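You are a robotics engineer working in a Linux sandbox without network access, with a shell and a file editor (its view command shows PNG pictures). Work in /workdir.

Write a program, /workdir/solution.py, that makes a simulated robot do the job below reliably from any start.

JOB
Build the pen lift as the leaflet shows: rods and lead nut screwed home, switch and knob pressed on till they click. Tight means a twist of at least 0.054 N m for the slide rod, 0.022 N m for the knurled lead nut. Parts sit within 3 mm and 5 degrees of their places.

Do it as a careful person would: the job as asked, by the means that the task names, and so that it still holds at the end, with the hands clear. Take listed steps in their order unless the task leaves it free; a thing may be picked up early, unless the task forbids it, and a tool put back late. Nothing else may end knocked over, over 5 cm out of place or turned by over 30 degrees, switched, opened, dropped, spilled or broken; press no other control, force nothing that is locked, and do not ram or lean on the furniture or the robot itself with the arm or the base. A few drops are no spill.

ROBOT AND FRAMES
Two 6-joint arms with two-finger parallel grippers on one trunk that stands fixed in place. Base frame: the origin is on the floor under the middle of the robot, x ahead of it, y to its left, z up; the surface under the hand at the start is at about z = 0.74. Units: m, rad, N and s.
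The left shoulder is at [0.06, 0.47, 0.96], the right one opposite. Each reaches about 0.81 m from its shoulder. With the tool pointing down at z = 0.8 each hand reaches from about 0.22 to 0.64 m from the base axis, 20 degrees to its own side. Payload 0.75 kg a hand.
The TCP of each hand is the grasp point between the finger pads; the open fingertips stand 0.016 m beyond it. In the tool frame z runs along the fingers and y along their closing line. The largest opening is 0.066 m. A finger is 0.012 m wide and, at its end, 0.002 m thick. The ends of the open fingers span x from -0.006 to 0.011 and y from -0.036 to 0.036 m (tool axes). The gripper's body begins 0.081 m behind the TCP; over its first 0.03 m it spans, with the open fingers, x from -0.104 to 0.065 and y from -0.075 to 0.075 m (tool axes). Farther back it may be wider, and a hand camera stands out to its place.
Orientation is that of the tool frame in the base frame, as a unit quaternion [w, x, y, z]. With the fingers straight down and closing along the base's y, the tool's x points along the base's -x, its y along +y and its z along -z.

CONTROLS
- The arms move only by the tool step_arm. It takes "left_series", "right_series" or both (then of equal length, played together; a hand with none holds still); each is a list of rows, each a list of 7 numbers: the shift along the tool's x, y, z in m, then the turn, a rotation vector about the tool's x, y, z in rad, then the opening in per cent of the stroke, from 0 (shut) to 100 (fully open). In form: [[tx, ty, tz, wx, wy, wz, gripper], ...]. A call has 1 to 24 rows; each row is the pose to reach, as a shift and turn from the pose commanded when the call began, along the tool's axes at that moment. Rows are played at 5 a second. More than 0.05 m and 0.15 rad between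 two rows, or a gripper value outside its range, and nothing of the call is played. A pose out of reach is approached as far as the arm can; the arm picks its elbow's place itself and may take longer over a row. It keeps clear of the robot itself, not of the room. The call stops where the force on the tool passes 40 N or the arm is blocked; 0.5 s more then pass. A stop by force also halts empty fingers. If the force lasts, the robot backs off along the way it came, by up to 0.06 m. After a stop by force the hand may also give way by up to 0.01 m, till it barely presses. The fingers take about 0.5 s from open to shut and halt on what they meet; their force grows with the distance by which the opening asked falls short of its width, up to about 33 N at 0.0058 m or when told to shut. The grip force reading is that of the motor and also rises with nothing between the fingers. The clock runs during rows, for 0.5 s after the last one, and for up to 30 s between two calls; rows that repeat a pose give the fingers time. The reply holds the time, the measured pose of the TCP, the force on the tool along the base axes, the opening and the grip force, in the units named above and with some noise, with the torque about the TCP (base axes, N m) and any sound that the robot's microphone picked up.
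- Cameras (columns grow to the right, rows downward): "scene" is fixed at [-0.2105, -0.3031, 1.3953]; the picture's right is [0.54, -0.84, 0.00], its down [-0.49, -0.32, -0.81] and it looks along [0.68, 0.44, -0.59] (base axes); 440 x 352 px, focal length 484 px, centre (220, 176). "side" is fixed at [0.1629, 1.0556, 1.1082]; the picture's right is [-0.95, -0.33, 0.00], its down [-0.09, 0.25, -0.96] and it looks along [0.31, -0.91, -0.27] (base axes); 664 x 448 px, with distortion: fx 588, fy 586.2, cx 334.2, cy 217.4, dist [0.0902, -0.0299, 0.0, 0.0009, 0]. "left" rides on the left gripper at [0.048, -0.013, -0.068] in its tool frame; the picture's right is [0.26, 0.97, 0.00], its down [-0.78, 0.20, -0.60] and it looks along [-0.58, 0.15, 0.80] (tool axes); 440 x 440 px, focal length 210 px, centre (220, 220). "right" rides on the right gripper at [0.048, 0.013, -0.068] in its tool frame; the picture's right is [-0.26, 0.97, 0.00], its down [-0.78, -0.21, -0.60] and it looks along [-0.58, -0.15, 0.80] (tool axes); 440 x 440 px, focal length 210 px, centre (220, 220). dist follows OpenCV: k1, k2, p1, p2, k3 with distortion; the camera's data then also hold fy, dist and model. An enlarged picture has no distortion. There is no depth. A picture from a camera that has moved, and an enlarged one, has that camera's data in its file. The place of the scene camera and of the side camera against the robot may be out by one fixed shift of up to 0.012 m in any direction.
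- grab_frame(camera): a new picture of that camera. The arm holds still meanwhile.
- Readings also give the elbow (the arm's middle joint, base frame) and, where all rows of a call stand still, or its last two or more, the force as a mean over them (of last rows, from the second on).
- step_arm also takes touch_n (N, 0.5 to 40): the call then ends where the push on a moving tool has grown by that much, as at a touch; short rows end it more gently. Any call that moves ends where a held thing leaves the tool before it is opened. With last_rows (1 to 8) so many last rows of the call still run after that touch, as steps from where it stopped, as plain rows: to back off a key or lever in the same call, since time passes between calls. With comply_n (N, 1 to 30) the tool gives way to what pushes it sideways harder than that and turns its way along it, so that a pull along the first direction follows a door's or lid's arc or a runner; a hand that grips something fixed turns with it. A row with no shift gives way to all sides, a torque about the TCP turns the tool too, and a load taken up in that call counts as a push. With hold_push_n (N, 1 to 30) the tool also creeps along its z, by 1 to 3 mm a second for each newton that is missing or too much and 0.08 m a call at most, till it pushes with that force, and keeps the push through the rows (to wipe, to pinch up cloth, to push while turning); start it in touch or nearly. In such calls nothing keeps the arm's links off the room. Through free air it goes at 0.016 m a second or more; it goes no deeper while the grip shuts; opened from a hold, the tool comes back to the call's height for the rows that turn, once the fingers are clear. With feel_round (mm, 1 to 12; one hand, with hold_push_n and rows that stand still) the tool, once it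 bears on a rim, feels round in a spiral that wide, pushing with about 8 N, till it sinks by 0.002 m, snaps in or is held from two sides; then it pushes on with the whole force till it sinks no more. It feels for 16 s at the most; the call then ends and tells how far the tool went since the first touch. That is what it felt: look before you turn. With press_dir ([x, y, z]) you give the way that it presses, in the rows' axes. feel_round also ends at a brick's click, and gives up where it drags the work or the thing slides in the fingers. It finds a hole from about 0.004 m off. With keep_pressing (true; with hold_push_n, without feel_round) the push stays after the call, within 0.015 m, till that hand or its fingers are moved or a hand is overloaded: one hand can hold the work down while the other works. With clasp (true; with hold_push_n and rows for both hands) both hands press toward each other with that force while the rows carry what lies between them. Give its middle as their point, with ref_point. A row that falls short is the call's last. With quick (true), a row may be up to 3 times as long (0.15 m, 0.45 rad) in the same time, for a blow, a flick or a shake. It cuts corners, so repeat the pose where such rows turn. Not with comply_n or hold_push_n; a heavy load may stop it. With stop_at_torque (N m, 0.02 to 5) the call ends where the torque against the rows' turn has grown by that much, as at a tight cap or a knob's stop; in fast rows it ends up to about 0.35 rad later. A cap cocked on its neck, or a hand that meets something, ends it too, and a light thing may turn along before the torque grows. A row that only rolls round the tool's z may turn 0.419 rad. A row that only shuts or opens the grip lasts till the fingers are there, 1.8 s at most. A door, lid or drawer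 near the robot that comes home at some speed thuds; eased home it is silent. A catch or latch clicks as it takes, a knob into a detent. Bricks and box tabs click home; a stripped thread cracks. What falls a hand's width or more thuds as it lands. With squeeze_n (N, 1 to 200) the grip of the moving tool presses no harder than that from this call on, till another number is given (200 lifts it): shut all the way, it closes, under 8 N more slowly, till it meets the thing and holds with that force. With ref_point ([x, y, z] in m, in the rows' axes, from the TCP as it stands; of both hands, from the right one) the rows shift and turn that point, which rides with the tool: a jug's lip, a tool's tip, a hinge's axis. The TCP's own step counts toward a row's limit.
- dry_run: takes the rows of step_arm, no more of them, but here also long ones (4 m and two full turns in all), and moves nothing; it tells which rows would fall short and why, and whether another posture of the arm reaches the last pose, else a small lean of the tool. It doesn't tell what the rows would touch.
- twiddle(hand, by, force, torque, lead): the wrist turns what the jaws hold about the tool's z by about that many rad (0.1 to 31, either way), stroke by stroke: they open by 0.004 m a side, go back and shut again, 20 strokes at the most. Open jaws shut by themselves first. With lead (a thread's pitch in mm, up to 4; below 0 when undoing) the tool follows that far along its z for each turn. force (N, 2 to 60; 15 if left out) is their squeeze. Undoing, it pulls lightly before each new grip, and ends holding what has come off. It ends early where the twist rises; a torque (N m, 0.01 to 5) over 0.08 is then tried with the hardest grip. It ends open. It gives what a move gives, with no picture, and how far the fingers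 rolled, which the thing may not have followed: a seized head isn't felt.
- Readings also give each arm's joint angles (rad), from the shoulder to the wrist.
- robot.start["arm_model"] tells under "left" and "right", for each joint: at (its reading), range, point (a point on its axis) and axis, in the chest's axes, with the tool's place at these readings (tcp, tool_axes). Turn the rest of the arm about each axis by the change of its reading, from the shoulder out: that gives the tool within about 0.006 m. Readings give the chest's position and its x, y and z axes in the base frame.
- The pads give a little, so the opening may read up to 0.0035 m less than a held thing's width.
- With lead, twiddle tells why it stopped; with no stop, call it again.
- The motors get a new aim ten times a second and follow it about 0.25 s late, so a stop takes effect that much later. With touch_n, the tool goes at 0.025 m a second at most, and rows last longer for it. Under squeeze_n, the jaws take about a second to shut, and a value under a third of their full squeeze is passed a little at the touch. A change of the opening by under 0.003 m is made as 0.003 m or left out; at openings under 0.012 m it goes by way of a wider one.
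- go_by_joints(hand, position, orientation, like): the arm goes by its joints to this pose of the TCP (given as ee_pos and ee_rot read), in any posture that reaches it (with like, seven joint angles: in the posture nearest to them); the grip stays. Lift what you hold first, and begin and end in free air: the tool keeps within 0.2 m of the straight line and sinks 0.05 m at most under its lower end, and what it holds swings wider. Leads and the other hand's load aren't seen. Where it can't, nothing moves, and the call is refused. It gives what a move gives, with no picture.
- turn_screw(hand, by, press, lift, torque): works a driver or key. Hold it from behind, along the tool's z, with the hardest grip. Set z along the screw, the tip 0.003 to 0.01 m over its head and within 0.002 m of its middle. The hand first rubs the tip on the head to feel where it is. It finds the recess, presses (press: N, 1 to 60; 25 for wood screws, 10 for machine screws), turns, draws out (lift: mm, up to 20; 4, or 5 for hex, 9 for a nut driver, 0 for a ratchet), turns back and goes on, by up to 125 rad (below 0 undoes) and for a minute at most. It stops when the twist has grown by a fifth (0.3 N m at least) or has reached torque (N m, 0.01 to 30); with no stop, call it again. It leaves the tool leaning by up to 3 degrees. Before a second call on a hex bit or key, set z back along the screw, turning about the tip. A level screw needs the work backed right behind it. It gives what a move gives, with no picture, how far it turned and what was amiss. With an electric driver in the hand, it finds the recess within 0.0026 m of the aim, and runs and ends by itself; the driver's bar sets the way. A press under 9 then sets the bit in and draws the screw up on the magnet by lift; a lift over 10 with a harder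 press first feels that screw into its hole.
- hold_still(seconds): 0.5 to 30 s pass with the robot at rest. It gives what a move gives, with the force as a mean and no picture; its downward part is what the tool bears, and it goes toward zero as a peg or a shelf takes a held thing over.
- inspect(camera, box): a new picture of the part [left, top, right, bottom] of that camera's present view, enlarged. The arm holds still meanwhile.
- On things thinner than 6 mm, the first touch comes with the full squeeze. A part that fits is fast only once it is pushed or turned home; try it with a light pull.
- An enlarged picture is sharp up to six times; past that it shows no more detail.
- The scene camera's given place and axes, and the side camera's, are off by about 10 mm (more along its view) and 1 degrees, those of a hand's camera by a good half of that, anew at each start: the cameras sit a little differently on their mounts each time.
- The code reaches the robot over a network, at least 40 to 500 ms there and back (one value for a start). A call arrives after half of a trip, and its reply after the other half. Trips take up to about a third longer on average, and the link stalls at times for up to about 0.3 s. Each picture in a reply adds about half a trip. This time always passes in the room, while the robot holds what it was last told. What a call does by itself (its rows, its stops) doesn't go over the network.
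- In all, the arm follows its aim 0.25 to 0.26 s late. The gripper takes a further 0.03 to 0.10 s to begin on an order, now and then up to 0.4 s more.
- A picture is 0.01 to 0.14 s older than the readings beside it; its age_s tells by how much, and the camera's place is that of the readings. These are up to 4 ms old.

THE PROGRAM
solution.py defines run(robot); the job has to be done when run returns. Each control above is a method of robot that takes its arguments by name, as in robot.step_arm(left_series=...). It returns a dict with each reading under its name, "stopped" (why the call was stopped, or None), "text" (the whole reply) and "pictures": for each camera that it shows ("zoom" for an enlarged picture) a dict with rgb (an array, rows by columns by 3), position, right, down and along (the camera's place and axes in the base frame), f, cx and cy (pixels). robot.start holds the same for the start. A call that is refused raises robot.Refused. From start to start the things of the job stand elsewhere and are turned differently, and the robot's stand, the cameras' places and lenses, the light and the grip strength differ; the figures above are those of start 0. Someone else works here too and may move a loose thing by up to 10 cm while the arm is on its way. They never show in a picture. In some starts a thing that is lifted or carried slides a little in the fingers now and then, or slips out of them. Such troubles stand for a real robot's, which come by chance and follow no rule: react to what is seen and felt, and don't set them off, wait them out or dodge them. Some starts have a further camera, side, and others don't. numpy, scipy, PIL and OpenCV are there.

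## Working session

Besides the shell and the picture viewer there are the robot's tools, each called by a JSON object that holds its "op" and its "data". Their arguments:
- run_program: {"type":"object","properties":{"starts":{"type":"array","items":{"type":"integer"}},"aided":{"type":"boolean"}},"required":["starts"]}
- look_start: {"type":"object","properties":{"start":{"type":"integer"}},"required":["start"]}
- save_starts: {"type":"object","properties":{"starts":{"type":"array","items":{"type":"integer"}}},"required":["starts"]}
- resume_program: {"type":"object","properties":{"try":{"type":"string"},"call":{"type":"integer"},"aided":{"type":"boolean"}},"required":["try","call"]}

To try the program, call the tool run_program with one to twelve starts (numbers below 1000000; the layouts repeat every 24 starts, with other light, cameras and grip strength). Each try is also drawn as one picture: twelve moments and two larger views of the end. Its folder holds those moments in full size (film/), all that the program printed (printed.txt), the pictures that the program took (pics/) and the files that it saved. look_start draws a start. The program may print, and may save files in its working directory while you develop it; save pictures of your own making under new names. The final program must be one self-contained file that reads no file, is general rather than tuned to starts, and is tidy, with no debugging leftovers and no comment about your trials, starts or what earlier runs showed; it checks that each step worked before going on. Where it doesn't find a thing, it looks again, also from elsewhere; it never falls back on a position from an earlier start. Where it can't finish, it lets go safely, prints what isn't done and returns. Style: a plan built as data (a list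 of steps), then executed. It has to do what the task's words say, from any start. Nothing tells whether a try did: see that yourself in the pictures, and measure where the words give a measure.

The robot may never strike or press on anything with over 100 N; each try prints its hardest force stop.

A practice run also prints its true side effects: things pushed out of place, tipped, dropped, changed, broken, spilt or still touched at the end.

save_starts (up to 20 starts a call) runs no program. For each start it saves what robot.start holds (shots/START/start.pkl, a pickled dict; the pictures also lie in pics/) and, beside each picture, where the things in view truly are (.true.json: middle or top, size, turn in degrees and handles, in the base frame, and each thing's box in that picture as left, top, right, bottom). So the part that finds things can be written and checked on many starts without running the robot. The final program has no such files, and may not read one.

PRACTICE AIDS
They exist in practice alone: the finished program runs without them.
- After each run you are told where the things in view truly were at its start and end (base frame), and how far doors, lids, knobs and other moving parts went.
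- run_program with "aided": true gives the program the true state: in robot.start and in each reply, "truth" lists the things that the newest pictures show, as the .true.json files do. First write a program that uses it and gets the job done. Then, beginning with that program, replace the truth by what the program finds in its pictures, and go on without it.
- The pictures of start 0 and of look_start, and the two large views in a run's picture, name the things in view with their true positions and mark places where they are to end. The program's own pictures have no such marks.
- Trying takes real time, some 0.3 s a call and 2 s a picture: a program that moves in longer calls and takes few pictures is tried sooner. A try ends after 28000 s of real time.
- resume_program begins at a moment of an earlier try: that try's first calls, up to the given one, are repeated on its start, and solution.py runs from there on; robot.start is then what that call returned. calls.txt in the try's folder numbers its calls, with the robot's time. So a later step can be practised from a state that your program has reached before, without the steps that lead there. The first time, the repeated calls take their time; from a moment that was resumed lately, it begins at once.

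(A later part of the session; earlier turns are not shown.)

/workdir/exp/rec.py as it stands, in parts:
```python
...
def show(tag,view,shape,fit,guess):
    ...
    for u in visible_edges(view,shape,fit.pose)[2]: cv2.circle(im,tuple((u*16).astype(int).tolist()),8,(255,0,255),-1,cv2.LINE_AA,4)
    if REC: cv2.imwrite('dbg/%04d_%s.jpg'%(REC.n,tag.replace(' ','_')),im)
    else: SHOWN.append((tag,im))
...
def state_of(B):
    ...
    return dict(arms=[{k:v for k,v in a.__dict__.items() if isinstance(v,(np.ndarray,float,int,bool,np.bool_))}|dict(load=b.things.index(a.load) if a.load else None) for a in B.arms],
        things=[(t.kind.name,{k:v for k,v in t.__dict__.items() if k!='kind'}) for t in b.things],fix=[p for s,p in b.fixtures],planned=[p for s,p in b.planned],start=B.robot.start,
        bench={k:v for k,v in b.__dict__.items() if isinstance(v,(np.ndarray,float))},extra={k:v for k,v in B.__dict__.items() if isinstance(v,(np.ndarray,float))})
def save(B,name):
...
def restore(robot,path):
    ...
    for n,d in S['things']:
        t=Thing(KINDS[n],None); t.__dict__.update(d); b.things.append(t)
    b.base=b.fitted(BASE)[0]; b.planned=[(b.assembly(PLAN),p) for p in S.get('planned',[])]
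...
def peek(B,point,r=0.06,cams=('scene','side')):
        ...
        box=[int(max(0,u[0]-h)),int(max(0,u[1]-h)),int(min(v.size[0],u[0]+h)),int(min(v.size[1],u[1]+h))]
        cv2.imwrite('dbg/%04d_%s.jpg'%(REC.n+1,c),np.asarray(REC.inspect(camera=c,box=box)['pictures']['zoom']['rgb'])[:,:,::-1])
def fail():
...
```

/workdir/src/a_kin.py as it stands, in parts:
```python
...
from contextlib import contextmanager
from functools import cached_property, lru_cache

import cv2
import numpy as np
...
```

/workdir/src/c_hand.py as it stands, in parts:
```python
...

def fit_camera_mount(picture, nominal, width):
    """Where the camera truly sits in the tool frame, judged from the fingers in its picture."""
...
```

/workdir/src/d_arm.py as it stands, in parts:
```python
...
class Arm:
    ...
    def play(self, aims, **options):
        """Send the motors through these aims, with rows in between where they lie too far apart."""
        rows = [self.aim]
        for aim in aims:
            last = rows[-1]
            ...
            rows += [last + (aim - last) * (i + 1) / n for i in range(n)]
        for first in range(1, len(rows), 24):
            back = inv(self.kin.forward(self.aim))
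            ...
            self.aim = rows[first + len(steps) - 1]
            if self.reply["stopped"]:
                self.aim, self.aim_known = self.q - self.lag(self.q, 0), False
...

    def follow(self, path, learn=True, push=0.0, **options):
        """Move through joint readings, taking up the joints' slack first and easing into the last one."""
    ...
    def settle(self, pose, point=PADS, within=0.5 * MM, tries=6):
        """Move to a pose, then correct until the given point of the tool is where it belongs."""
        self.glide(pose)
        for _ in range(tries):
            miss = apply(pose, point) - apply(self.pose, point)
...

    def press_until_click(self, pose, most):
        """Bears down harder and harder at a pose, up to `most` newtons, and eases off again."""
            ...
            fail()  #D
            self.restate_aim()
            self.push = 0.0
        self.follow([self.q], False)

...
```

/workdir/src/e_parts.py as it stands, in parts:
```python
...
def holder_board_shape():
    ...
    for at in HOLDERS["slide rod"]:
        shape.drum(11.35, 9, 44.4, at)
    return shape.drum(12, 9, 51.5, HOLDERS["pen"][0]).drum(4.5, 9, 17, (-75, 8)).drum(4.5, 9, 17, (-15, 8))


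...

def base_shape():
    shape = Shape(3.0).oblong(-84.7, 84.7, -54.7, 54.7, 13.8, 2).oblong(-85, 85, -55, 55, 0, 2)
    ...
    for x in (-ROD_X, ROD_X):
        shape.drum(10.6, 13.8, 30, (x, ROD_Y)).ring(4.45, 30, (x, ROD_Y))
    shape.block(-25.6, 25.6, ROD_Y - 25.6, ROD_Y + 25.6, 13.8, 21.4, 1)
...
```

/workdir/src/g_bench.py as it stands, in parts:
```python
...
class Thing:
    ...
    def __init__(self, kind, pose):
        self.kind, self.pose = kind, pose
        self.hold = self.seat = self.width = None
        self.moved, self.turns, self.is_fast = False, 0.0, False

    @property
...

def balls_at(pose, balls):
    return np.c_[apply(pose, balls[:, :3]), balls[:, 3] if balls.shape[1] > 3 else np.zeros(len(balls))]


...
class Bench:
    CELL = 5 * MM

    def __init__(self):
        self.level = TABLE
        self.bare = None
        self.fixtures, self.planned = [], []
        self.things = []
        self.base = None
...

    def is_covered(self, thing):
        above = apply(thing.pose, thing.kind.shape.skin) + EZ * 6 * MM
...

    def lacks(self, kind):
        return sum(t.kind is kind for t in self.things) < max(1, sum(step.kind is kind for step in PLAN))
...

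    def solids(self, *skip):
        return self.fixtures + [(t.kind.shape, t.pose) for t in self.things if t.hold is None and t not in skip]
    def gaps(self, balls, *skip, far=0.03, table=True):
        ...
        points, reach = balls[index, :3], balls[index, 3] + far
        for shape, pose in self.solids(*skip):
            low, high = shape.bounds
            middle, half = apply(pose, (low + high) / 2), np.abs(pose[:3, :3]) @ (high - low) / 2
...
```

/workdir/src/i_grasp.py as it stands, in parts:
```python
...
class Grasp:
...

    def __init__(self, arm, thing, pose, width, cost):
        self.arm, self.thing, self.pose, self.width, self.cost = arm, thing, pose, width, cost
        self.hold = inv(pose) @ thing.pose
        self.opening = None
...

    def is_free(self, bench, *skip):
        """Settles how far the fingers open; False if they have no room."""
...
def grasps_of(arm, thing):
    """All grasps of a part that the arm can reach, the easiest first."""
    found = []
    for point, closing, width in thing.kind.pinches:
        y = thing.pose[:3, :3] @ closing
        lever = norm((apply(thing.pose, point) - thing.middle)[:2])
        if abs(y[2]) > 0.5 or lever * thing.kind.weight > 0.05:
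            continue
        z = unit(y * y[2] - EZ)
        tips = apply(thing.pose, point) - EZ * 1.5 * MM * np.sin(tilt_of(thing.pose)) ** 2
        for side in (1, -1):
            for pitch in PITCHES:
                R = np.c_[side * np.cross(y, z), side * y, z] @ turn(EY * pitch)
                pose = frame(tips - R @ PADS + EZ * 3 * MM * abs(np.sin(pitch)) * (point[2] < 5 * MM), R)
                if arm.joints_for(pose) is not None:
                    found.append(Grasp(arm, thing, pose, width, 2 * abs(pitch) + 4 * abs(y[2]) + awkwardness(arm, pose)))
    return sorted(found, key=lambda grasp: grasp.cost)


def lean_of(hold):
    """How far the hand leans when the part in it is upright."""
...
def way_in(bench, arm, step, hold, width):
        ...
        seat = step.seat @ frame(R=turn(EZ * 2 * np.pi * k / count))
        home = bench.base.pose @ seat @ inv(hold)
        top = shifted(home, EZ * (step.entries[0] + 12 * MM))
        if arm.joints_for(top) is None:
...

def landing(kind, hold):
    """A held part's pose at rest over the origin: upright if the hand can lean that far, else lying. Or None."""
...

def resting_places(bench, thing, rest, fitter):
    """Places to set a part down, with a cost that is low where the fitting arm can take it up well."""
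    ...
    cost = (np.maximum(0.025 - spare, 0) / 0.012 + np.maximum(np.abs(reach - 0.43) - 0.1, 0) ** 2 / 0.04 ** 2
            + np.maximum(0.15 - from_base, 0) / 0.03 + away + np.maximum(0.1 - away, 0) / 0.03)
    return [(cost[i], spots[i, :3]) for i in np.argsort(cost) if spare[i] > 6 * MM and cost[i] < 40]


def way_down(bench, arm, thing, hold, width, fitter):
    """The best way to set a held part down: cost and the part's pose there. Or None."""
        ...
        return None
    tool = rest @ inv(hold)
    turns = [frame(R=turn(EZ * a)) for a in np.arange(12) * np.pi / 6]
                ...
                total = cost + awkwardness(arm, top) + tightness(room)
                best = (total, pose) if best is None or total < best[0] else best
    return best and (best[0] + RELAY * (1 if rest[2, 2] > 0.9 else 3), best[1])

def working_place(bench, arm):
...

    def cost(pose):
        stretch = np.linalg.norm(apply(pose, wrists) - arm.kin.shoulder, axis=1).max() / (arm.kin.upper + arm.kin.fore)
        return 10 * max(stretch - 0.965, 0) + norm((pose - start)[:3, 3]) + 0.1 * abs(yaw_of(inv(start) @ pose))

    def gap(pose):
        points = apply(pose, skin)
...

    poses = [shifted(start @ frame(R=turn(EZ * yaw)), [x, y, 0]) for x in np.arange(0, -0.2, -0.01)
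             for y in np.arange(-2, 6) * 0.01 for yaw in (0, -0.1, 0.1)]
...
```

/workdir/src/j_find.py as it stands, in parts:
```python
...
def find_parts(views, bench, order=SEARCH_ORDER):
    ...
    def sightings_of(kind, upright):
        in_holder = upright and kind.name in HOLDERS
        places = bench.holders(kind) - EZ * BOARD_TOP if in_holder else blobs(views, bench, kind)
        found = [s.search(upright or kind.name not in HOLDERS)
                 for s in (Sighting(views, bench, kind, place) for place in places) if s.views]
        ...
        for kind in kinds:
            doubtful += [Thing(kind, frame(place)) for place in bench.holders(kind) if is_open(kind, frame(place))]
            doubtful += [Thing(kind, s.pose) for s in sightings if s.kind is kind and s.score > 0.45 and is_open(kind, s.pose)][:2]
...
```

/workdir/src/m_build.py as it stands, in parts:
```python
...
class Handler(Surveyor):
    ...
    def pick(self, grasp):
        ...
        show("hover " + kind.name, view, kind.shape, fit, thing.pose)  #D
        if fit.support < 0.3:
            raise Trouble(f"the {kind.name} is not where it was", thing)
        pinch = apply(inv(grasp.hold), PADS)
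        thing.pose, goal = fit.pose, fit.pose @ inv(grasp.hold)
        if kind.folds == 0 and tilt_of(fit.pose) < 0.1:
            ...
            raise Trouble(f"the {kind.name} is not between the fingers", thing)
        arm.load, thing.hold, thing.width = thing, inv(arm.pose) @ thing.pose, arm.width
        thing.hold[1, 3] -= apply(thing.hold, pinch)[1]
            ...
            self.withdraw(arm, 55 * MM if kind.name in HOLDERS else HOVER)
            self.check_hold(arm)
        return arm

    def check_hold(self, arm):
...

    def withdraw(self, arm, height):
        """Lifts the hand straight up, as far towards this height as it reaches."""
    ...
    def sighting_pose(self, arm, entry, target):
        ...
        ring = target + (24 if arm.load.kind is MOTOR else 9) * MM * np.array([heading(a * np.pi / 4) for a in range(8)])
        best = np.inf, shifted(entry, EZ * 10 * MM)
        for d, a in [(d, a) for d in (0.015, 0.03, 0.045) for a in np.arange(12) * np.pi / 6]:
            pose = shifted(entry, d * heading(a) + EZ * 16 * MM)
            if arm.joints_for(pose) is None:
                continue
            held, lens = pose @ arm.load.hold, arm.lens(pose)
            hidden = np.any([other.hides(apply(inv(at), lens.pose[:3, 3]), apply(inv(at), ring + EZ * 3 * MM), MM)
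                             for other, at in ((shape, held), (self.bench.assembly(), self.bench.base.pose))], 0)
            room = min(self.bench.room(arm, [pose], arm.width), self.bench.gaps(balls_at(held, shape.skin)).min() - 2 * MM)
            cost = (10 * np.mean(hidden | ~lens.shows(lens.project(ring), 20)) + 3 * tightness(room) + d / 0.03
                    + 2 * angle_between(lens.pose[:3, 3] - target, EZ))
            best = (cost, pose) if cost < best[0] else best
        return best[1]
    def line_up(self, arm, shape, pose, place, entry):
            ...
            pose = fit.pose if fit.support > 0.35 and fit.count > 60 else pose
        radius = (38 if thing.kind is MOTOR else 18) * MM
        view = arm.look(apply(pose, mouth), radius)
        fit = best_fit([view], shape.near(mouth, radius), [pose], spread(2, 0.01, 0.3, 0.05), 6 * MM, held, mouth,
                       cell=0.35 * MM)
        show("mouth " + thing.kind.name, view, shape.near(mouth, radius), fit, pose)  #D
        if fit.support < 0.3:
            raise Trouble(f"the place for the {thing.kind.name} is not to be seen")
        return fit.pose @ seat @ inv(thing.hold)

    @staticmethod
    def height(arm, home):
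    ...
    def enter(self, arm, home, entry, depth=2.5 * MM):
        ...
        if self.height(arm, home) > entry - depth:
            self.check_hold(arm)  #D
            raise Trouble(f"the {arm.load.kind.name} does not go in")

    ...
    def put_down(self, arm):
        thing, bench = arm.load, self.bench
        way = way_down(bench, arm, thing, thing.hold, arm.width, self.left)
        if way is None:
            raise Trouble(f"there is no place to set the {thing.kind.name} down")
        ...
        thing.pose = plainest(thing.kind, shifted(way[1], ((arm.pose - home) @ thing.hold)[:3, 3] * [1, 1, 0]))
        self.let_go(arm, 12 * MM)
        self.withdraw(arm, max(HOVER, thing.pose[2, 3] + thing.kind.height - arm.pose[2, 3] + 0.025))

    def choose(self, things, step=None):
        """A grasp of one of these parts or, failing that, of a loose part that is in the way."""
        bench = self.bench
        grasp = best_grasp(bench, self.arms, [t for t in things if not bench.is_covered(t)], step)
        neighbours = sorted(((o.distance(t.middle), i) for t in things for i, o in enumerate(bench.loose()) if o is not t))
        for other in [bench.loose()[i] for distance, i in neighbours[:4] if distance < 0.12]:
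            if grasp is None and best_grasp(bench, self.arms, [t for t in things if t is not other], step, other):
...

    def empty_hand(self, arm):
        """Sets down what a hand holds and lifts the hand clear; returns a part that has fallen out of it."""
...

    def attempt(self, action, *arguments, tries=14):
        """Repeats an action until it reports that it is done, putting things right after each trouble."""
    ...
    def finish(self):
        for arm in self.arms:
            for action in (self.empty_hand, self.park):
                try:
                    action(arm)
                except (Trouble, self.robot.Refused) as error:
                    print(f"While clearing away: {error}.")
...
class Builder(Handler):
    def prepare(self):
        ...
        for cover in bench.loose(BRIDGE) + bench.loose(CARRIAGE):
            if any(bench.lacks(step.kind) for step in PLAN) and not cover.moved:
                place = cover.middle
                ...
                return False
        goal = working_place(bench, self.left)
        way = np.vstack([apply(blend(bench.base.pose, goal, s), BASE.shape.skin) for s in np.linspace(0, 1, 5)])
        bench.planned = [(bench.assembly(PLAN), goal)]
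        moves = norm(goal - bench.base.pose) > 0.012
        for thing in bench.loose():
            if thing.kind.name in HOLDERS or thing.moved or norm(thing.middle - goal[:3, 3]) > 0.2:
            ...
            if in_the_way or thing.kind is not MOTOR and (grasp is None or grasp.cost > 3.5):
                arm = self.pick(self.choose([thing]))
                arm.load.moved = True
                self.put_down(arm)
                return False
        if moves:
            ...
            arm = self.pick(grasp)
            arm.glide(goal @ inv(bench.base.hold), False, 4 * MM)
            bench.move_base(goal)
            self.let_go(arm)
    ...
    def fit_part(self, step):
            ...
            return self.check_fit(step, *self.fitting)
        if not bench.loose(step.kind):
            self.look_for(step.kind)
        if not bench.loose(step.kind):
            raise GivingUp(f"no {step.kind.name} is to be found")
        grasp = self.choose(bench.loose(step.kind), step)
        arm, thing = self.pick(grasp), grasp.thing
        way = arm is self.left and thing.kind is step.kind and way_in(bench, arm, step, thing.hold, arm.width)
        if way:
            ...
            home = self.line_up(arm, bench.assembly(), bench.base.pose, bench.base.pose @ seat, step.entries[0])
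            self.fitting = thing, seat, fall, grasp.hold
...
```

View /workdir/view/m.png

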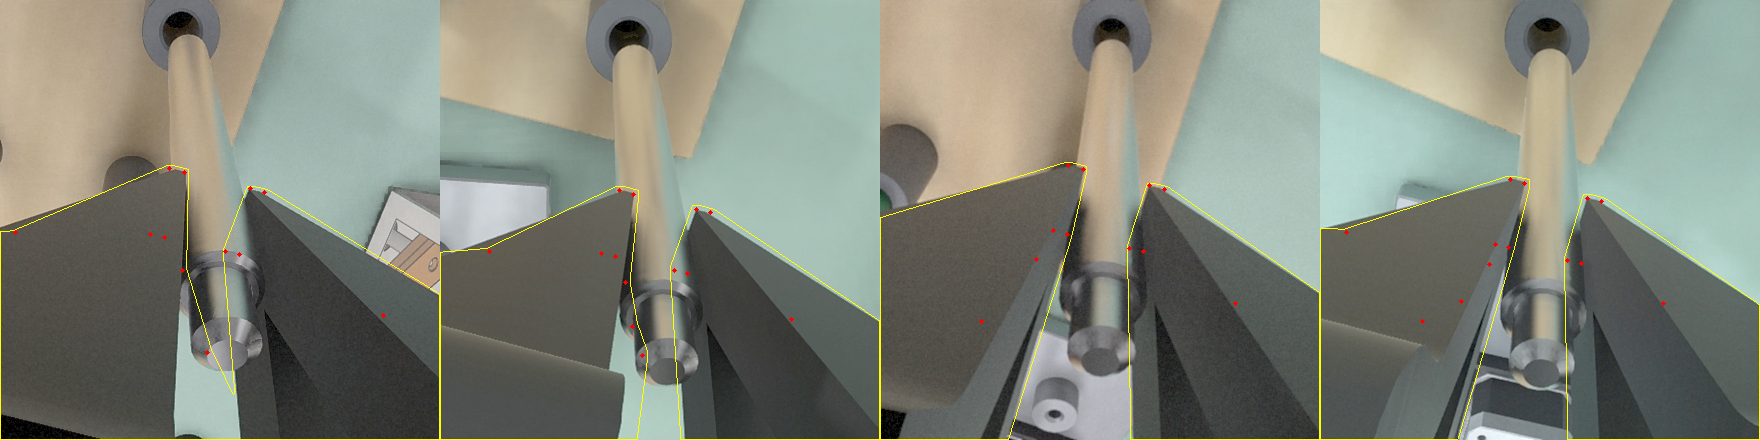

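```bash
cd /workdir; cp -r src /tmp/src_028; cat > /tmp/ed1.py <<'E'
import sys; sys.path.insert(0,'/workdir/tools'); from ed import sub
sub('d_arm.py',
('        rows = [self.aim]\n','        for first in range'),
'''        rows, most = [self.aim], 0.41 if options.get("quick") else 0.14
        for aim in aims:
            for count in range(1, 200):
                between = np.linspace(rows[-1], aim, count + 1)
                poses = [self.kin.forward(q) for q in between]
                steps = [inv(a) @ b for a, b in zip(poses, poses[1:])]
                if all(norm(T[:3, 3]) < 0.042 and np.trace(T) > 2 + 2 * np.cos(most) for T in steps):
                    break
            rows += list(between[1:])
''',
('            if self.reply["stopped"]:','    def follow'),
'''            halt = self.reply["stopped"] or next((why for key, why in self.reply.items() if "out of reach" in key), None)
            if halt:
                self.aim, self.aim_known, self.push = self.q - self.lag(self.q, 0), False, 0.0
                raise Trouble(f"the {self.hand} arm was stopped: {halt}")

''',
('        self.glide(pose)\n        for _ in range(tries):','    def press_until_click'),
'''        bias = self.bias.copy()
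        self.glide(pose)
        for left in range(tries, -1, -1):
            miss = apply(pose, point) - apply(self.pose, point)
            if norm(miss * [1, 1, 0.5]) > (8 if left == tries else 4) * MM:
                self.bias = bias
                raise Trouble(f"the {self.hand} hand is held up by something")
            if norm(miss * [1, 1, 0.5]) < within or not left:
                return miss
            skew = norm(turn_vector(pose[:3, :3] @ self.pose[:3, :3].T))
            self.glide(pose if skew > 0.015 else shifted(self.pose, miss))

''',
'''            self.restate_aim()
            self.push = 0.0
''','''            self.restate_aim()
''')
sub('c_hand.py','def fit_camera_mount','''def uncover(view, points):
    """Frees the pixels of a held part's upper end, which stands between the fingers in plain sight."""
    points = points[(points[:, 2] < 0) & (points[:, 2] > -0.03)]
    if len(points):
        hull = cv2.convexHull(view.project(points).round().astype(np.int32))
        free = cv2.fillConvexPoly(view.free.astype(np.uint8), hull, 1)
        view.free = cv2.polylines(free, [hull], True, 1, int(view.f / 20)) > 0
    return view


def fit_camera_mount''')
sub('e_parts.py','''        shape.drum(11.35, 9, 44.4, at)
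    return shape.drum(12, 9, 51.5, HOLDERS["pen"][0]).drum(4.5, 9, 17, (-75, 8)).drum(4.5, 9, 17, (-15, 8))
''','''        shape.drum(11.35, 9, 44.4, at).ring(7, 44.4, at)
    for at in HOLDERS["pen"]:
        shape.drum(12, 9, 51.5, at).ring(7.6, 51.5, at)
    return shape.drum(4.5, 9, 17, (-75, 8)).drum(4.5, 9, 17, (-15, 8))
''','.ring(4.45, 30','.ring(4.7, 30',
'def base_shape','''def trunk_shape():
    return Shape(100.0).solid(-200, 195, -650, 650, 0, 842).drum(122, 0, 915, (60, 470)).drum(122, 0, 915, (60, -470))


def base_shape''')
sub('g_bench.py','    CELL = 5 * MM\n','    CELL = 5 * MM\n    TRUNK = trunk_shape(), np.eye(4)\n',
'        for shape, pose in self.solids(*skip):\n            low','        for shape, pose in self.solids(*skip) + [self.TRUNK]:\n            low',
'''        self.hold = self.seat = self.width = None
        self.moved, self.turns, self.is_fast = False, 0.0, False
''','''        self.grasp = self.hold = self.seat = self.width = None
        self.moved, self.turns, self.is_fast, self.troubles = False, 0.0, False, 0
''',
'        self.fixtures, self.planned = [], []\n','        self.fixtures, self.planned, self.emptied = [], [], []\n',
'    def solids(self','''    def filled_holders(self, kind):
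        return [place for place in self.holders(kind) if all(norm(place - other) > 0.025 for other in self.emptied)]

    def solids(self''')
sub('j_find.py','''        places = bench.holders(kind) - EZ * BOARD_TOP if in_holder else blobs(views, bench, kind)
''','''        places = [p - EZ * BOARD_TOP for p in bench.filled_holders(kind)] if in_holder else blobs(views, bench, kind)
''','for place in bench.holders(kind) if is_open','for place in bench.filled_holders(kind) if is_open')
sub('i_grasp.py',
('def landing(','def resting_places'),
'''def landings(kind, hold):
    """A held part's poses at rest over the origin, upright and lying, as far as the hand can lean."""
    back = -hold[2, :3]
    side = unit(np.cross(hold[1, :3], EZ))
    side = (np.round(side) if kind.folds else side) * np.sign(side @ back)
    turns = [swing(up, EZ) for up in (EZ, side) if up @ back > np.cos(np.radians(72))]
    return [frame(-R @ kind.middle * [1, 1, 0] - EZ * (kind.shape.skin @ R[2]).min(), R) for R in turns]


''',
'''+ away + np.maximum(0.1 - away, 0) / 0.03)''','''+ away + np.maximum(0.1 - away, 0) / 0.03
            + np.maximum(0.32 - spots[:, 0], 0) / 0.04)''',
('def way_down(','    tool = rest @ inv(hold)'),
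'''def is_handy(bench, arms, thing, pose):
    """Whether a part set down like this can be taken up so that it comes nearer to being fitted."""
    lean, arms = (0.05, arms[:1]) if pose[2, 2] > 0.9 else (np.radians(55), arms)
    grasps = [g for arm in arms for g in grasps_of(arm, Thing(thing.kind, pose)) if lean_of(g.hold) < lean]
    with bench.as_planned():
        return any(grasp.is_free(bench, thing) for grasp in grasps)


def way_down(bench, arm, thing, hold, width, fitter, thorough=False):
    """The best way to set a held part down: cost and the part's pose there. Or None."""
    ways = (way_to_rest(bench, arm, thing, hold, width, fitter, rest, check)
            for rest in landings(thing.kind, hold) for check in [True] * thorough + [False])
    return next(filter(None, ways), None)


def way_to_rest(bench, arm, thing, hold, width, fitter, rest, thorough):
''',
'''                best = (total, pose) if best is None or total < best[0] else best
''','''                if (best is None or total < best[0]) and (not thorough or is_handy(bench, [fitter, arm], thing, pose)):
                    best = total, pose
''',
('    def cost(pose):\n        stretch','    def gap(pose)'),
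'''    def stretch(pose):
        return np.linalg.norm(apply(pose, wrists) - arm.kin.shoulder, axis=1).max() / (arm.kin.upper + arm.kin.fore)

    def cost(pose):
        return 10 * max(stretch(pose) - 0.95, 0) + norm((pose - start)[:3, 3]) + 0.1 * abs(yaw_of(inv(start) @ pose))

''',
'''    poses = [shifted(start @ frame(R=turn(EZ * yaw)), [x, y, 0])''','''    if stretch(start) < 0.972:
        return start
    poses = [shifted(start @ frame(R=turn(EZ * yaw)), [x, y, 0])''')
sub('m_build.py',
'''        if fit.support < 0.3:
            raise Trouble(f"the {kind.name} is not where it was", thing)
''','''        if fit.support < 0.3:
            self.bench.emptied.append(thing.pose[:3, 3])
            raise Trouble(f"the {kind.name} is not where it was", thing)
''',
('        arm.load, thing.hold, thing.width = thing, inv(arm.pose) @ thing.pose, arm.width','    def withdraw'),
'''        arm.load, thing.grasp, thing.hold, thing.width = thing, grasp, inv(arm.pose) @ thing.pose, arm.width
        thing.hold[1, 3] -= apply(thing.hold, pinch)[1]
        if kind is not BASE:
            self.withdraw(arm, 55 * MM if kind.name in HOLDERS else HOVER)
            self.check_hold(arm, 0.0)
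            self.bench.emptied.append(thing.pose[:3, 3])
        return arm

    def sees_hold(self, arm, inertia=0.08):
        """Measures how the part sits in the fingers; a change counts if it fits the picture better by `inertia`."""
        thing, kind = arm.load, arm.load.kind
        if arm.width < thing.width - 3 * MM:
            raise Trouble(f"the {kind.name} has slipped out of the fingers", thing)
        doubt = np.r_[np.array([3, 0.15, 3]) * MM, np.radians([1, 5, 2 if kind.folds else 0.5])]
        skin, pivot = apply(thing.hold, kind.shape.skin), apply(inv(thing.hold), PADS)
        for reach, tips, slides in ((4, (0, -0.06, 0.06, -0.15, 0.15), (0,)), (10, np.arange(-6, 7) * 0.1, (0, -5, 5, 10))):
            view = arm.look_at(apply(arm.pose, skin[skin[:, 2] > -0.02]), (reach + 3) * MM).seen_from(arm.mount)
            guesses = [nudged(thing.hold, np.r_[0, 0, z * MM, 0, a, 0], PADS) for a in tips for z in slides]
            fits = [best_fit([uncover(view, skin)], kind.shape, guesses, doubt, reach * MM, (), pivot, reach, 0.5 * MM)]
            fits += [Fit([view], kind.shape, thing.hold, doubt * share, reach=MM, pivot=pivot) for share in (1, 0.001)]
            fit = fits[np.argmax(np.array([fit.support for fit in fits]) + [0, 0.02, inertia])]
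            log("holds", *[fit.support for fit in fits])  #D
            show("held " + kind.name, view, kind.shape, fit, thing.hold)  #D
            if fit.support > (0.4 if reach == 4 else 0.25):
                thing.hold = fit.pose
                return True
        return False

    def check_hold(self, arm, inertia=0.08):
        if not self.sees_hold(arm, inertia):
            raise Trouble(f"the {arm.load.kind.name} does not sit well in the fingers", arm.load)

''',
('        best = np.inf, shifted(entry, EZ * 10 * MM)','            held, lens'),
'''        best = np.inf, shifted(entry, EZ * 10 * MM)
        offsets = [d * heading(a) + EZ * 0.016 for d in (0.015, 0.03, 0.045) for a in np.arange(12) * np.pi / 6]
        for pose in [shifted(entry, offset) for offset in offsets + [EZ * 0.016, EZ * 0.035]]:
            way = [blend(pose, shifted(entry, EZ * 10 * MM), s) for s in np.linspace(0, 0.9, 7)]
            room = self.bench.room(arm, way, arm.width)
            if room is None:
                continue
''',
('            room = min(self.bench.room(arm, [pose], arm.width)','            best = (cost, pose)'),
'''            swept = np.vstack([balls_at(at @ arm.load.hold, shape.skin) for at in way])
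            room = min(room, self.bench.gaps(swept, far=0.015).min() - 2 * MM)
            cost = (10 * np.mean(hidden | ~lens.shows(lens.project(ring), 20)) + 3 * tightness(room) + 20 * (room < MM)
                    + norm((pose - entry)[:3, 3]) / 0.03 + 2 * angle_between(lens.pose[:3, 3] - target, EZ))
''',
('        radius = (38 if thing.kind is MOTOR','    @staticmethod'),
'''        radius = (38 if thing.kind is MOTOR else 18) * MM
        for pad, enough in ((6 * MM, 0.33), (18 * MM, 0.28)):
            view, near = arm.look(apply(pose, mouth), radius + pad - 6 * MM), shape.near(mouth, radius + 2 * (pad - 6 * MM))
            fit = best_fit([view], near, [pose], spread(pad / 3 / MM, 0.01, 0.3, 0.05), pad, held, mouth, cell=0.35 * MM)
            show("mouth " + thing.kind.name, view, near, fit, pose)  #D
            if fit.support > enough:
                return fit.pose @ seat @ inv(thing.hold)
        raise Trouble(f"the place for the {thing.kind.name} is not to be seen")

''',
'''            self.check_hold(arm)  #D
''','',
'''arm.width, self.left)
        if way is None''','''arm.width, self.left, thorough=True)
        if way is None''',
'''            self.check_hold(arm)
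            home = way[1] @ inv(thing.hold)
''','''            self.sees_hold(arm)
            home = way[1] @ inv(thing.hold)
''',
'''        self.let_go(arm, 12 * MM)
''','''        bench.emptied = [place for place in bench.emptied if norm(place - thing.pose[:3, 3]) > 0.025]
        self.let_go(arm, 12 * MM)
''',
('    def empty_hand','    def attempt'),
'''    def free_hand(self, arm):
        """Lifts a hand clear, with its part if that is loose; returns a part that has fallen out of it."""
        bench, thing = self.bench, arm.load
        if thing and arm.width > thing.width - 3 * MM and thing is not bench.base and not thing.turns:
            over_base = bench.base.distance(apply(arm.pose, PADS) * [1, 1, 0] + EZ * bench.level) < 0.01
            self.withdraw(arm, bench.level + (0.18 if over_base else 0.07) - (arm.pose @ thing.hold)[2, 3])
            self.fitting = None
            return None
        if thing and thing is not bench.base and not self.fitting:
            thing.pose = arm.pose @ thing.hold
        if arm.opening == 0 or thing:
            self.let_go(arm)
        if arm.pose[2, 3] < bench.level + 0.2:
            self.withdraw(arm, 0.06)
        return None if self.fitting else thing

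    def recover(self, trouble):
        """Brings both hands up again, and looks for whatever is no longer where it was."""
        bench = self.bench
        lost = {trouble.thing, *[self.free_hand(arm) for arm in self.arms]} - {None, bench.base}
        for arm in self.laden():
            arm.load.troubles += 1
            if arm.load.troubles % 3:
                return
            self.put_down(arm)
        bench.things = [t for t in bench.things if t not in lost]
        for thing in lost:
            self.look_for(thing.kind, np.r_[thing.middle[:2], bench.level])
        if not lost:
            self.find_base()

    def laden(self):
        return [arm for arm in self.arms if arm.load]

''',
'''            for action in (self.empty_hand, self.park):
                try:
                    action(arm)
''','''            for action in (self.free_hand, self.put_down, self.park):
                try:
                    if arm.load or action != self.put_down:
                        action(arm)
''',
'''        bench = self.bench
        for cover in''','''        bench = self.bench
        for arm in self.laden():
            self.put_down(arm)
        for cover in''',
'''                arm = self.pick(self.choose([thing]))
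                arm.load.moved = True
                self.put_down(arm)
''','''                thing.moved = True
                grasp = self.choose([thing])
                thing.moved, grasp.thing.moved = grasp.thing.moved, True
                self.put_down(self.pick(grasp))
''',
'''            arm.glide(goal @ inv(bench.base.hold), False, 4 * MM)
''','''            for pose, lift in ((arm.pose, 7 * MM), (goal @ inv(bench.base.hold), 7 * MM), (goal @ inv(bench.base.hold), 0)):
                arm.glide(shifted(pose, EZ * lift), False, 4 * MM)
''',
'        moves = norm(goal - bench.base.pose) > 0.012\n','        moves = norm(goal - bench.base.pose) > 0.005\n',
('        if not bench.loose(step.kind):\n            self.look_for','        way = arm is self.left'),
'''        if not self.laden():
            self.look_for(step.kind, needed=not bench.loose(step.kind))
            self.pick(self.choose(bench.loose(step.kind), step))
        arm = self.laden()[0]
        thing = arm.load
''',
'''            self.look_for(step.kind, needed=not bench.loose(step.kind))
''','''            if not bench.loose(step.kind):
                self.look_for(step.kind)
            if not bench.loose(step.kind):
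                raise GivingUp(f"no {step.kind.name} is to be found")
''',
'thing, seat, fall, grasp.hold','thing, seat, fall','thing, seat, fall, hold):','thing, seat, fall):','seat @ inv(hold)\n        self.travel','seat @ inv(thing.grasp.hold)\n        self.travel',
('        if not thing.turns:\n            thing.turns = 0.01','        for _ in range(50)'),
'''        if not thing.turns:
            thing.turns = 0.01
            thing.turns += sweep(6, step.lead, push=2.0)
            height = self.height(arm, home)
            if thing.kind is ROD:
                arm.glide(pose_at(arm.q[5], height + 4 * MM), False)
                log("pulled", thing.turns, height / MM, (self.height(arm, home) - height) / MM)  #D
            if self.height(arm, home) > height + 2.9 * MM:
                height += 3 * MM
                sweep(-6)
                thing.turns = 0.0
                raise Trouble(f"the thread of the {thing.kind.name} has not caught")
''')
sub('/workdir/exp/rec.py',
"        cv2.imwrite('dbg/%04d_%s.jpg'%(REC.n+1,c)","        if min(box[2]-box[0],box[3]-box[1])<20: continue\n        cv2.imwrite('dbg/%04d_%s.jpg'%(REC.n+1,c)",
"    if REC: cv2.imwrite(","    if REC: pickle.dump((REC.n,tag,view.pose,guess,fit.pose,fit.support),open('fits.pkl','ab'))\n    if REC: cv2.imwrite(",
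"{k:v for k,v in t.__dict__.items() if k!='kind'}","{k:(v and v.hold) if k=='grasp' else v for k,v in t.__dict__.items() if k!='kind'}",
"t.__dict__.update(d); b.things.append(t)","t.__dict__.update(d); t.grasp=type('G',(),dict(hold=t.grasp)); b.things.append(t)",
"if isinstance(v,(np.ndarray,float))},extra","if isinstance(v,(np.ndarray,float)) or k=='emptied'},extra")
E
python3 /tmp/ed1.py; tools/mk.sh e15; cat > /tmp/t1.py <<'E'
exec(open('/workdir/tools/dev.py').read())
B=restore(Fake(None),'runs/028_start84/state_s.pkl'); b=B.bench
t=b.loose(BRIDGE)[0]; print(t.middle,np.degrees(tilt_of(t.pose)),t.pose[:3,:3],b.base.pose[:3,3],t.score)
for o in b.things: print(o.kind.name,o.middle*1e3,np.degrees(tilt_of(o.pose)).round(),'%.3f'%t.distance(o.middle))
for a in B.arms:
    G=grasps_of(a,t); print(len(G),sum(g.is_free(b) for g in G),[round(1e3*(b.room(a,[g.pose],g.width+6*MM) or -1),1) for g in G[:8]])
E
python3 /tmp/t1.py; grep -h bridge runs/028_start84/printed.txt | head -3
```

```text
[0.49 0.12 0.76] 14.691159677129678 [[ 0.66 -0.71  0.25]
 [ 0.73  0.68 -0.  ]
 [-0.17  0.19  0.97]] [0.42 0.29 0.74] (1.2448842227458954, 3, np.float64(14.691159677129678), (494, 384, np.float64(1.0)))
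base [424.18 294.48 754.01] 0.0 0.153
motor [521.27 689.01 758.01] 0.0 0.508
carriage [347.6  498.27 756.01] 0.0 0.365
bridge [494.85 123.58 758.59] 15.0 -0.006
pen [409.5  444.57 801.31] 0.0 0.293
slide rod [473.47 446.89 808.66] 0.0 0.277
slide rod [472.64 512.38 808.66] 0.0 0.341
bumper [422.58  56.79 753.01] 0.0 0.035
knob [ 466.52 -122.66  751.03] 0.0 0.190
bumper [ 343.57 -130.82  744.01] 0.0 0.230
weight [ 589.09 -100.09  746.51] 0.0 0.210
stop sleeve [588.87 574.97 756.01] 0.0 0.399
stop sleeve [404.19 532.04 765.01] 0.0 0.373
switch [ 488.61 -170.73  748.21] 0.0 0.239
red bearing [423.82   1.25 752.01] 0.0 0.075
linear bearing [295.96 -34.98 762.51] 0.0 0.188
lead nut [287.62 -80.1  751.8 ] 35.0 0.226
linear bearing [539.85 -55.77 748.48] 90.0 0.146
0 0 []
1 1 [np.float64(2.7)]
Trying again: there is no room to take the bridge.
Trying again: there is no room to take the bridge.
Trying again: there is no room to take the bridge.
```

```bash
cd /workdir; cat > /tmp/ed1.py <<'E'
import sys; sys.path.insert(0,'/workdir/tools'); from ed import sub
sub('i_grasp.py',
('    found = []\n    for point, closing','def lean_of'),
'''    found = []
    for point, closing, width in thing.kind.pinches:
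        across = thing.pose[:3, :3] @ closing
        slope, lever = abs(across[2]), norm((apply(thing.pose, point) - thing.middle)[:2])
        if slope > 0.5 or lever * thing.kind.weight > 0.05:
            continue
        tips = apply(thing.pose, point) - EZ * 1.5 * MM * np.sin(tilt_of(thing.pose)) ** 2
        lines = [(across, 4 * slope)] + [(unit(across * [1, 1, 0]), 8 * slope)] * bool(thing.kind.folds and 0.03 < slope < 0.27)
        for (y, cost), side, pitch in product(lines, (1, -1), PITCHES):
            z = unit(y * y[2] - EZ)
            R = np.c_[side * np.cross(y, z), side * y, z] @ turn(EY * pitch)
            pose = frame(tips - R @ PADS + EZ * 3 * MM * abs(np.sin(pitch)) * (point[2] < 5 * MM), R)
            if arm.joints_for(pose) is not None:
                found.append(Grasp(arm, thing, pose, (point, side * closing, width), cost + 2 * abs(pitch) + awkwardness(arm, pose)))
    return sorted(found, key=lambda grasp: grasp.cost)


''',
'''    def __init__(self, arm, thing, pose, width, cost):
        self.arm, self.thing, self.pose, self.width, self.cost = arm, thing, pose, width, cost
''','''    def __init__(self, arm, thing, pose, pinch, cost):
        self.arm, self.thing, self.pose, self.cost = arm, thing, pose, cost
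        self.point, self.closing, self.width = pinch
''',
'    def is_free(self','''    def squared(self, hold):
        """A part's pose in the tool frame once the closing fingers have centred and squared it."""
        point = apply(hold, self.point)
        return nudged(hold, np.r_[-EY * point[1], turn_vector(swing(hold[:3, :3] @ self.closing, EY))], point)

    def is_free(self''')
sub('a_kin.py','import cv2','import cv2','from functools import cached_property, lru_cache\n','from functools import cached_property, lru_cache\nfrom itertools import product\n')
sub('m_build.py','        pinch = apply(inv(grasp.hold), PADS)\n','',
('        arm.load, thing.grasp, thing.hold','        if kind is not BASE'),
'''        arm.load, thing.width = thing, arm.width
        thing.hold = thing.first_hold = grasp.squared(inv(arm.pose) @ thing.pose)
''','inv(thing.grasp.hold)','inv(thing.first_hold)')
sub('g_bench.py','self.grasp = self.hold','self.hold = self.first_hold')
sub('/workdir/exp/rec.py',"{k:(v and v.hold) if k=='grasp' else v for k,v","{k:v for k,v","t.grasp=type('G',(),dict(hold=t.grasp)); ","")
E
python3 /tmp/ed1.py; tools/mk.sh e15; python3 /tmp/t1.py | tail -2; cat > /tmp/t2.py <<'E'
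exec(open('/workdir/tools/dev.py').read())
for s in (72,74,77,78,82,84):
    B=restore(Fake(None),f'runs/028_start{s}/state_s.pkl'); b=B.bench
    g=working_place(b,B.left); b.planned=[(b.assembly(PLAN),g)]; print(s,(g-b.base.pose)[:3,3]*1e3)
    for t in b.loose():
        if tilt_of(t.pose)>0.1 or t.kind is KNOB:
            t0=time.time(); g=best_grasp(b,B.arms,[t]); t1=time.time()
            if g is None: print(t.kind.name,None); continue
            t.hold=g.hold; w=way_down(b,g.arm,t,g.squared(g.hold),g.width,B.left,True); t.hold=None
            print('  ',t.kind.name,g.arm.hand,'%.1f lean %d'%(g.cost,np.degrees(lean_of(g.hold))),w and (round(w[0],1),w[1][:3,3]*1e3,w[1][2,2].round()),'%.1f %.1f s'%(t1-t0,time.time()-t1))
E
python3 /tmp/t2.py | sed 's/np.float64//g; s/array//'
```

```text
56 55 [np.float64(2.4), np.float64(2.4), np.float64(2.4), np.float64(2.4), np.float64(2.4), np.float64(2.4), np.float64(2.2), np.float64(2.2)]
3 3 [np.float64(2.7), np.float64(2.1), np.float64(2.1)]
72 [0. 0. 0.]
   bridge left 0.1 lean 6 ((3.1), ([360. , 170. , 738.9]), (1.0)) 0.2 0.2 s
   knob right 1.1 lean 30 ((3.4), ([330. , 140. , 738.9]), (1.0)) 0.4 0.5 s
74 [-120.   50.    0.]
   knob right 0.0 lean 0 ((5.0), ([310.  ,  20.  , 741.45]), (1.0)) 0.7 0.2 s
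77 [-10.  20.   0.]
   motor left 0.0 lean 90 ((9.5), ([356.45, 630.5 , 759.67]), (0.0)) 0.1 0.1 s
   knob right 0.0 lean 0 ((3.5), ([330.  ,  40.  , 738.67]), (1.0)) 0.1 0.2 s
   weight right 0.1 lean 27 ((3.3), ([320.  ,  50.  , 738.67]), (1.0)) 0.2 0.3 s
   bumper right 0.9 lean 46 ((3.7), ([330.  ,  40.  , 738.67]), (1.0)) 1.3 0.1 s
78 [0. 0. 0.]
   knob left 0.0 lean 0 ((3.3), ([320.  , 270.  , 739.82]), (1.0)) 0.7 0.1 s
   bumper right 3.4 lean 110 ((9.2), ([317.5 ,  95.67, 750.82]), (0.0)) 1.1 3.3 s
82 [0. 0. 0.]
   bridge left 0.0 lean 12 ((3.2), ([320.  , 190.  , 740.68]), (1.0)) 0.1 0.1 s
   knob right 1.1 lean 30 ((3.4), ([320.  , 140.  , 740.68]), (1.0)) 0.1 0.2 s
   weight right 0.0 lean 39 ((3.4), ([330.  , 170.  , 740.68]), (1.0)) 0.1 0.3 s
   linear bearing right 1.3 lean 60 ((5.0), ([300.  , 190.  , 740.68]), (1.0)) 1.1 0.2 s
84 [0. 0. 0.]
   bridge left 1.5 lean 14 ((3.6), ([360.  , 700.  , 739.01]), (1.0)) 1.5 0.2 s
   knob right 0.0 lean 0 ((4.2), ([360.  ,   0.  , 748.01]), (1.0)) 0.3 0.1 s
   lead nut right 0.0 lean 35 ((3.7), ([390.  ,  90.  , 748.01]), (1.0)) 0.2 0.1 s
   linear bearing right 1.2 lean 119 ((10.2), ([382.75,  77.44, 757.51]), (0.0)) 0.4 0.3 s
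```

```bash
cd /workdir; cat > /tmp/t2.py <<'E'
exec(open('/workdir/tools/dev.py').read())
B=restore(Fake(None),f'runs/028_start78/state_s.pkl'); b=B.bench
for o in b.things:
    if o.kind in(BUMPER,BRIDGE,KNOB): print(o.kind.name,o.middle*1e3,np.degrees(tilt_of(o.pose)).round(),o.score)
for t in truth(6):
    if any(k in t['name'] for k in('bump','bridge','knob')): print({k:t[k] for k in('name','centre','tilt','size') if k in t})
E
python3 /tmp/t2.py | sed 's/np.float64//g; s/array//'; cat tools/lay.py | head -20
```

```text
bridge [404.76 -29.2  762.09] 3.0 (1.18160679936409, 4, (2.6934813718783306), (575, 462, (1.0)))
bumper [418.69  63.25 744.82] 0.0 (1.215675710439682, 4, (0.4817102668431072), '')
knob [309.28  26.61 761.82] 0.0 (1.1782049226760865, 3, (0.38550381891108476), (393, 191, (1.0)))
bumper [418.23 -58.56 759.78] 90.0 (0.9259271323680878, 3, (9.19416158938669), '')
{'name': 'rubber bumper', 'centre': [0.418, 0.065, 0.745], 'tilt': 0, 'size': [0.022, 0.022, 0.01]}
{'name': 'rubber bumper', 'centre': [0.42, -0.05, 0.754], 'tilt': 0, 'size': [0.022, 0.022, 0.01]}
{'name': 'top bridge', 'centre': [0.404, -0.028, 0.764], 'tilt': 3, 'size': [0.13, 0.028, 0.012]}
import json,glob,pickle,collections
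import numpy as np
def truth(s):
    T={}
    for ss in (s,s+24):
      for f in glob.glob(f'/workdir/shots/{ss}/pics/*.true.json'):
        for t in json.load(open(f))['things']:
            T[(t['name'],tuple(np.round(t['centre'],2)))]=t
    return list(T.values())
if __name__=='__main__':
    A=collections.defaultdict(list)
    for s in range(24):
        for t in truth(s): A[t['name']].append((s,t))
    for n,L in A.items():
        c=np.array([t['centre'] for s,t in L])
        print(n,len(L),L[0][1]['size'],c.min(0),c.max(0),'foot',sorted(set(t['foot_top_z'][0] for s,t in L)),'tilt',[(s,t['tilt']) for s,t in L if t['tilt']])
    for n in ('pen lift base','lead screw motor','pen carriage','top bridge'):
        print(n,[(s,t['centre'][0],t['centre'][1],int(t['yaw'])) for s,t in A[n]])
    for s in range(40):
        st=pickle.load(open(f'/workdir/shots/{s}/start.pkl','rb'))
```

```bash
cd /workdir; cat > /tmp/ed1.py <<'E'
import sys; sys.path.insert(0,'/workdir/tools'); from ed import sub
sub('m_build.py',
('            if any(bench.lacks(step.kind) for step in PLAN) and not cover.moved','        goal = working_place'),
'''            under = [thing for thing in bench.loose() if thing is not cover and cover.covers(thing)]
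            if not cover.moved and (under or any(bench.lacks(step.kind) for step in PLAN)):
                place = cover.middle
                self.put_down(self.pick(self.choose([cover])))
                cover.moved = norm(cover.middle - place) > 0.01
                bench.things = [thing for thing in bench.things if thing not in under]
                self.search(self.overview(place))
                return False
''','[t for t in things if not bench.is_covered(t)]','[t for t in things if not any(o.covers(t) for o in bench.loose())]',
'if thing is not cover and cover.covers','if cover.covers')
sub('g_bench.py',('    def is_covered','    def lacks'),'',
'\n\ndef balls_at','''
    def covers(self, other):
        above = apply(inv(self.pose), apply(other.pose, other.kind.shape.skin) + EZ * 6 * MM)
        is_higher = self.middle[2] + 0.1 * self.kind.radius > other.middle[2] + 0.1 * other.kind.radius
        return is_higher and self.kind.shape.distance(above).min() < -1.5 * MM


def balls_at''')
E
python3 /tmp/ed1.py; tools/mk.sh e15
```

```text
(no output)
```

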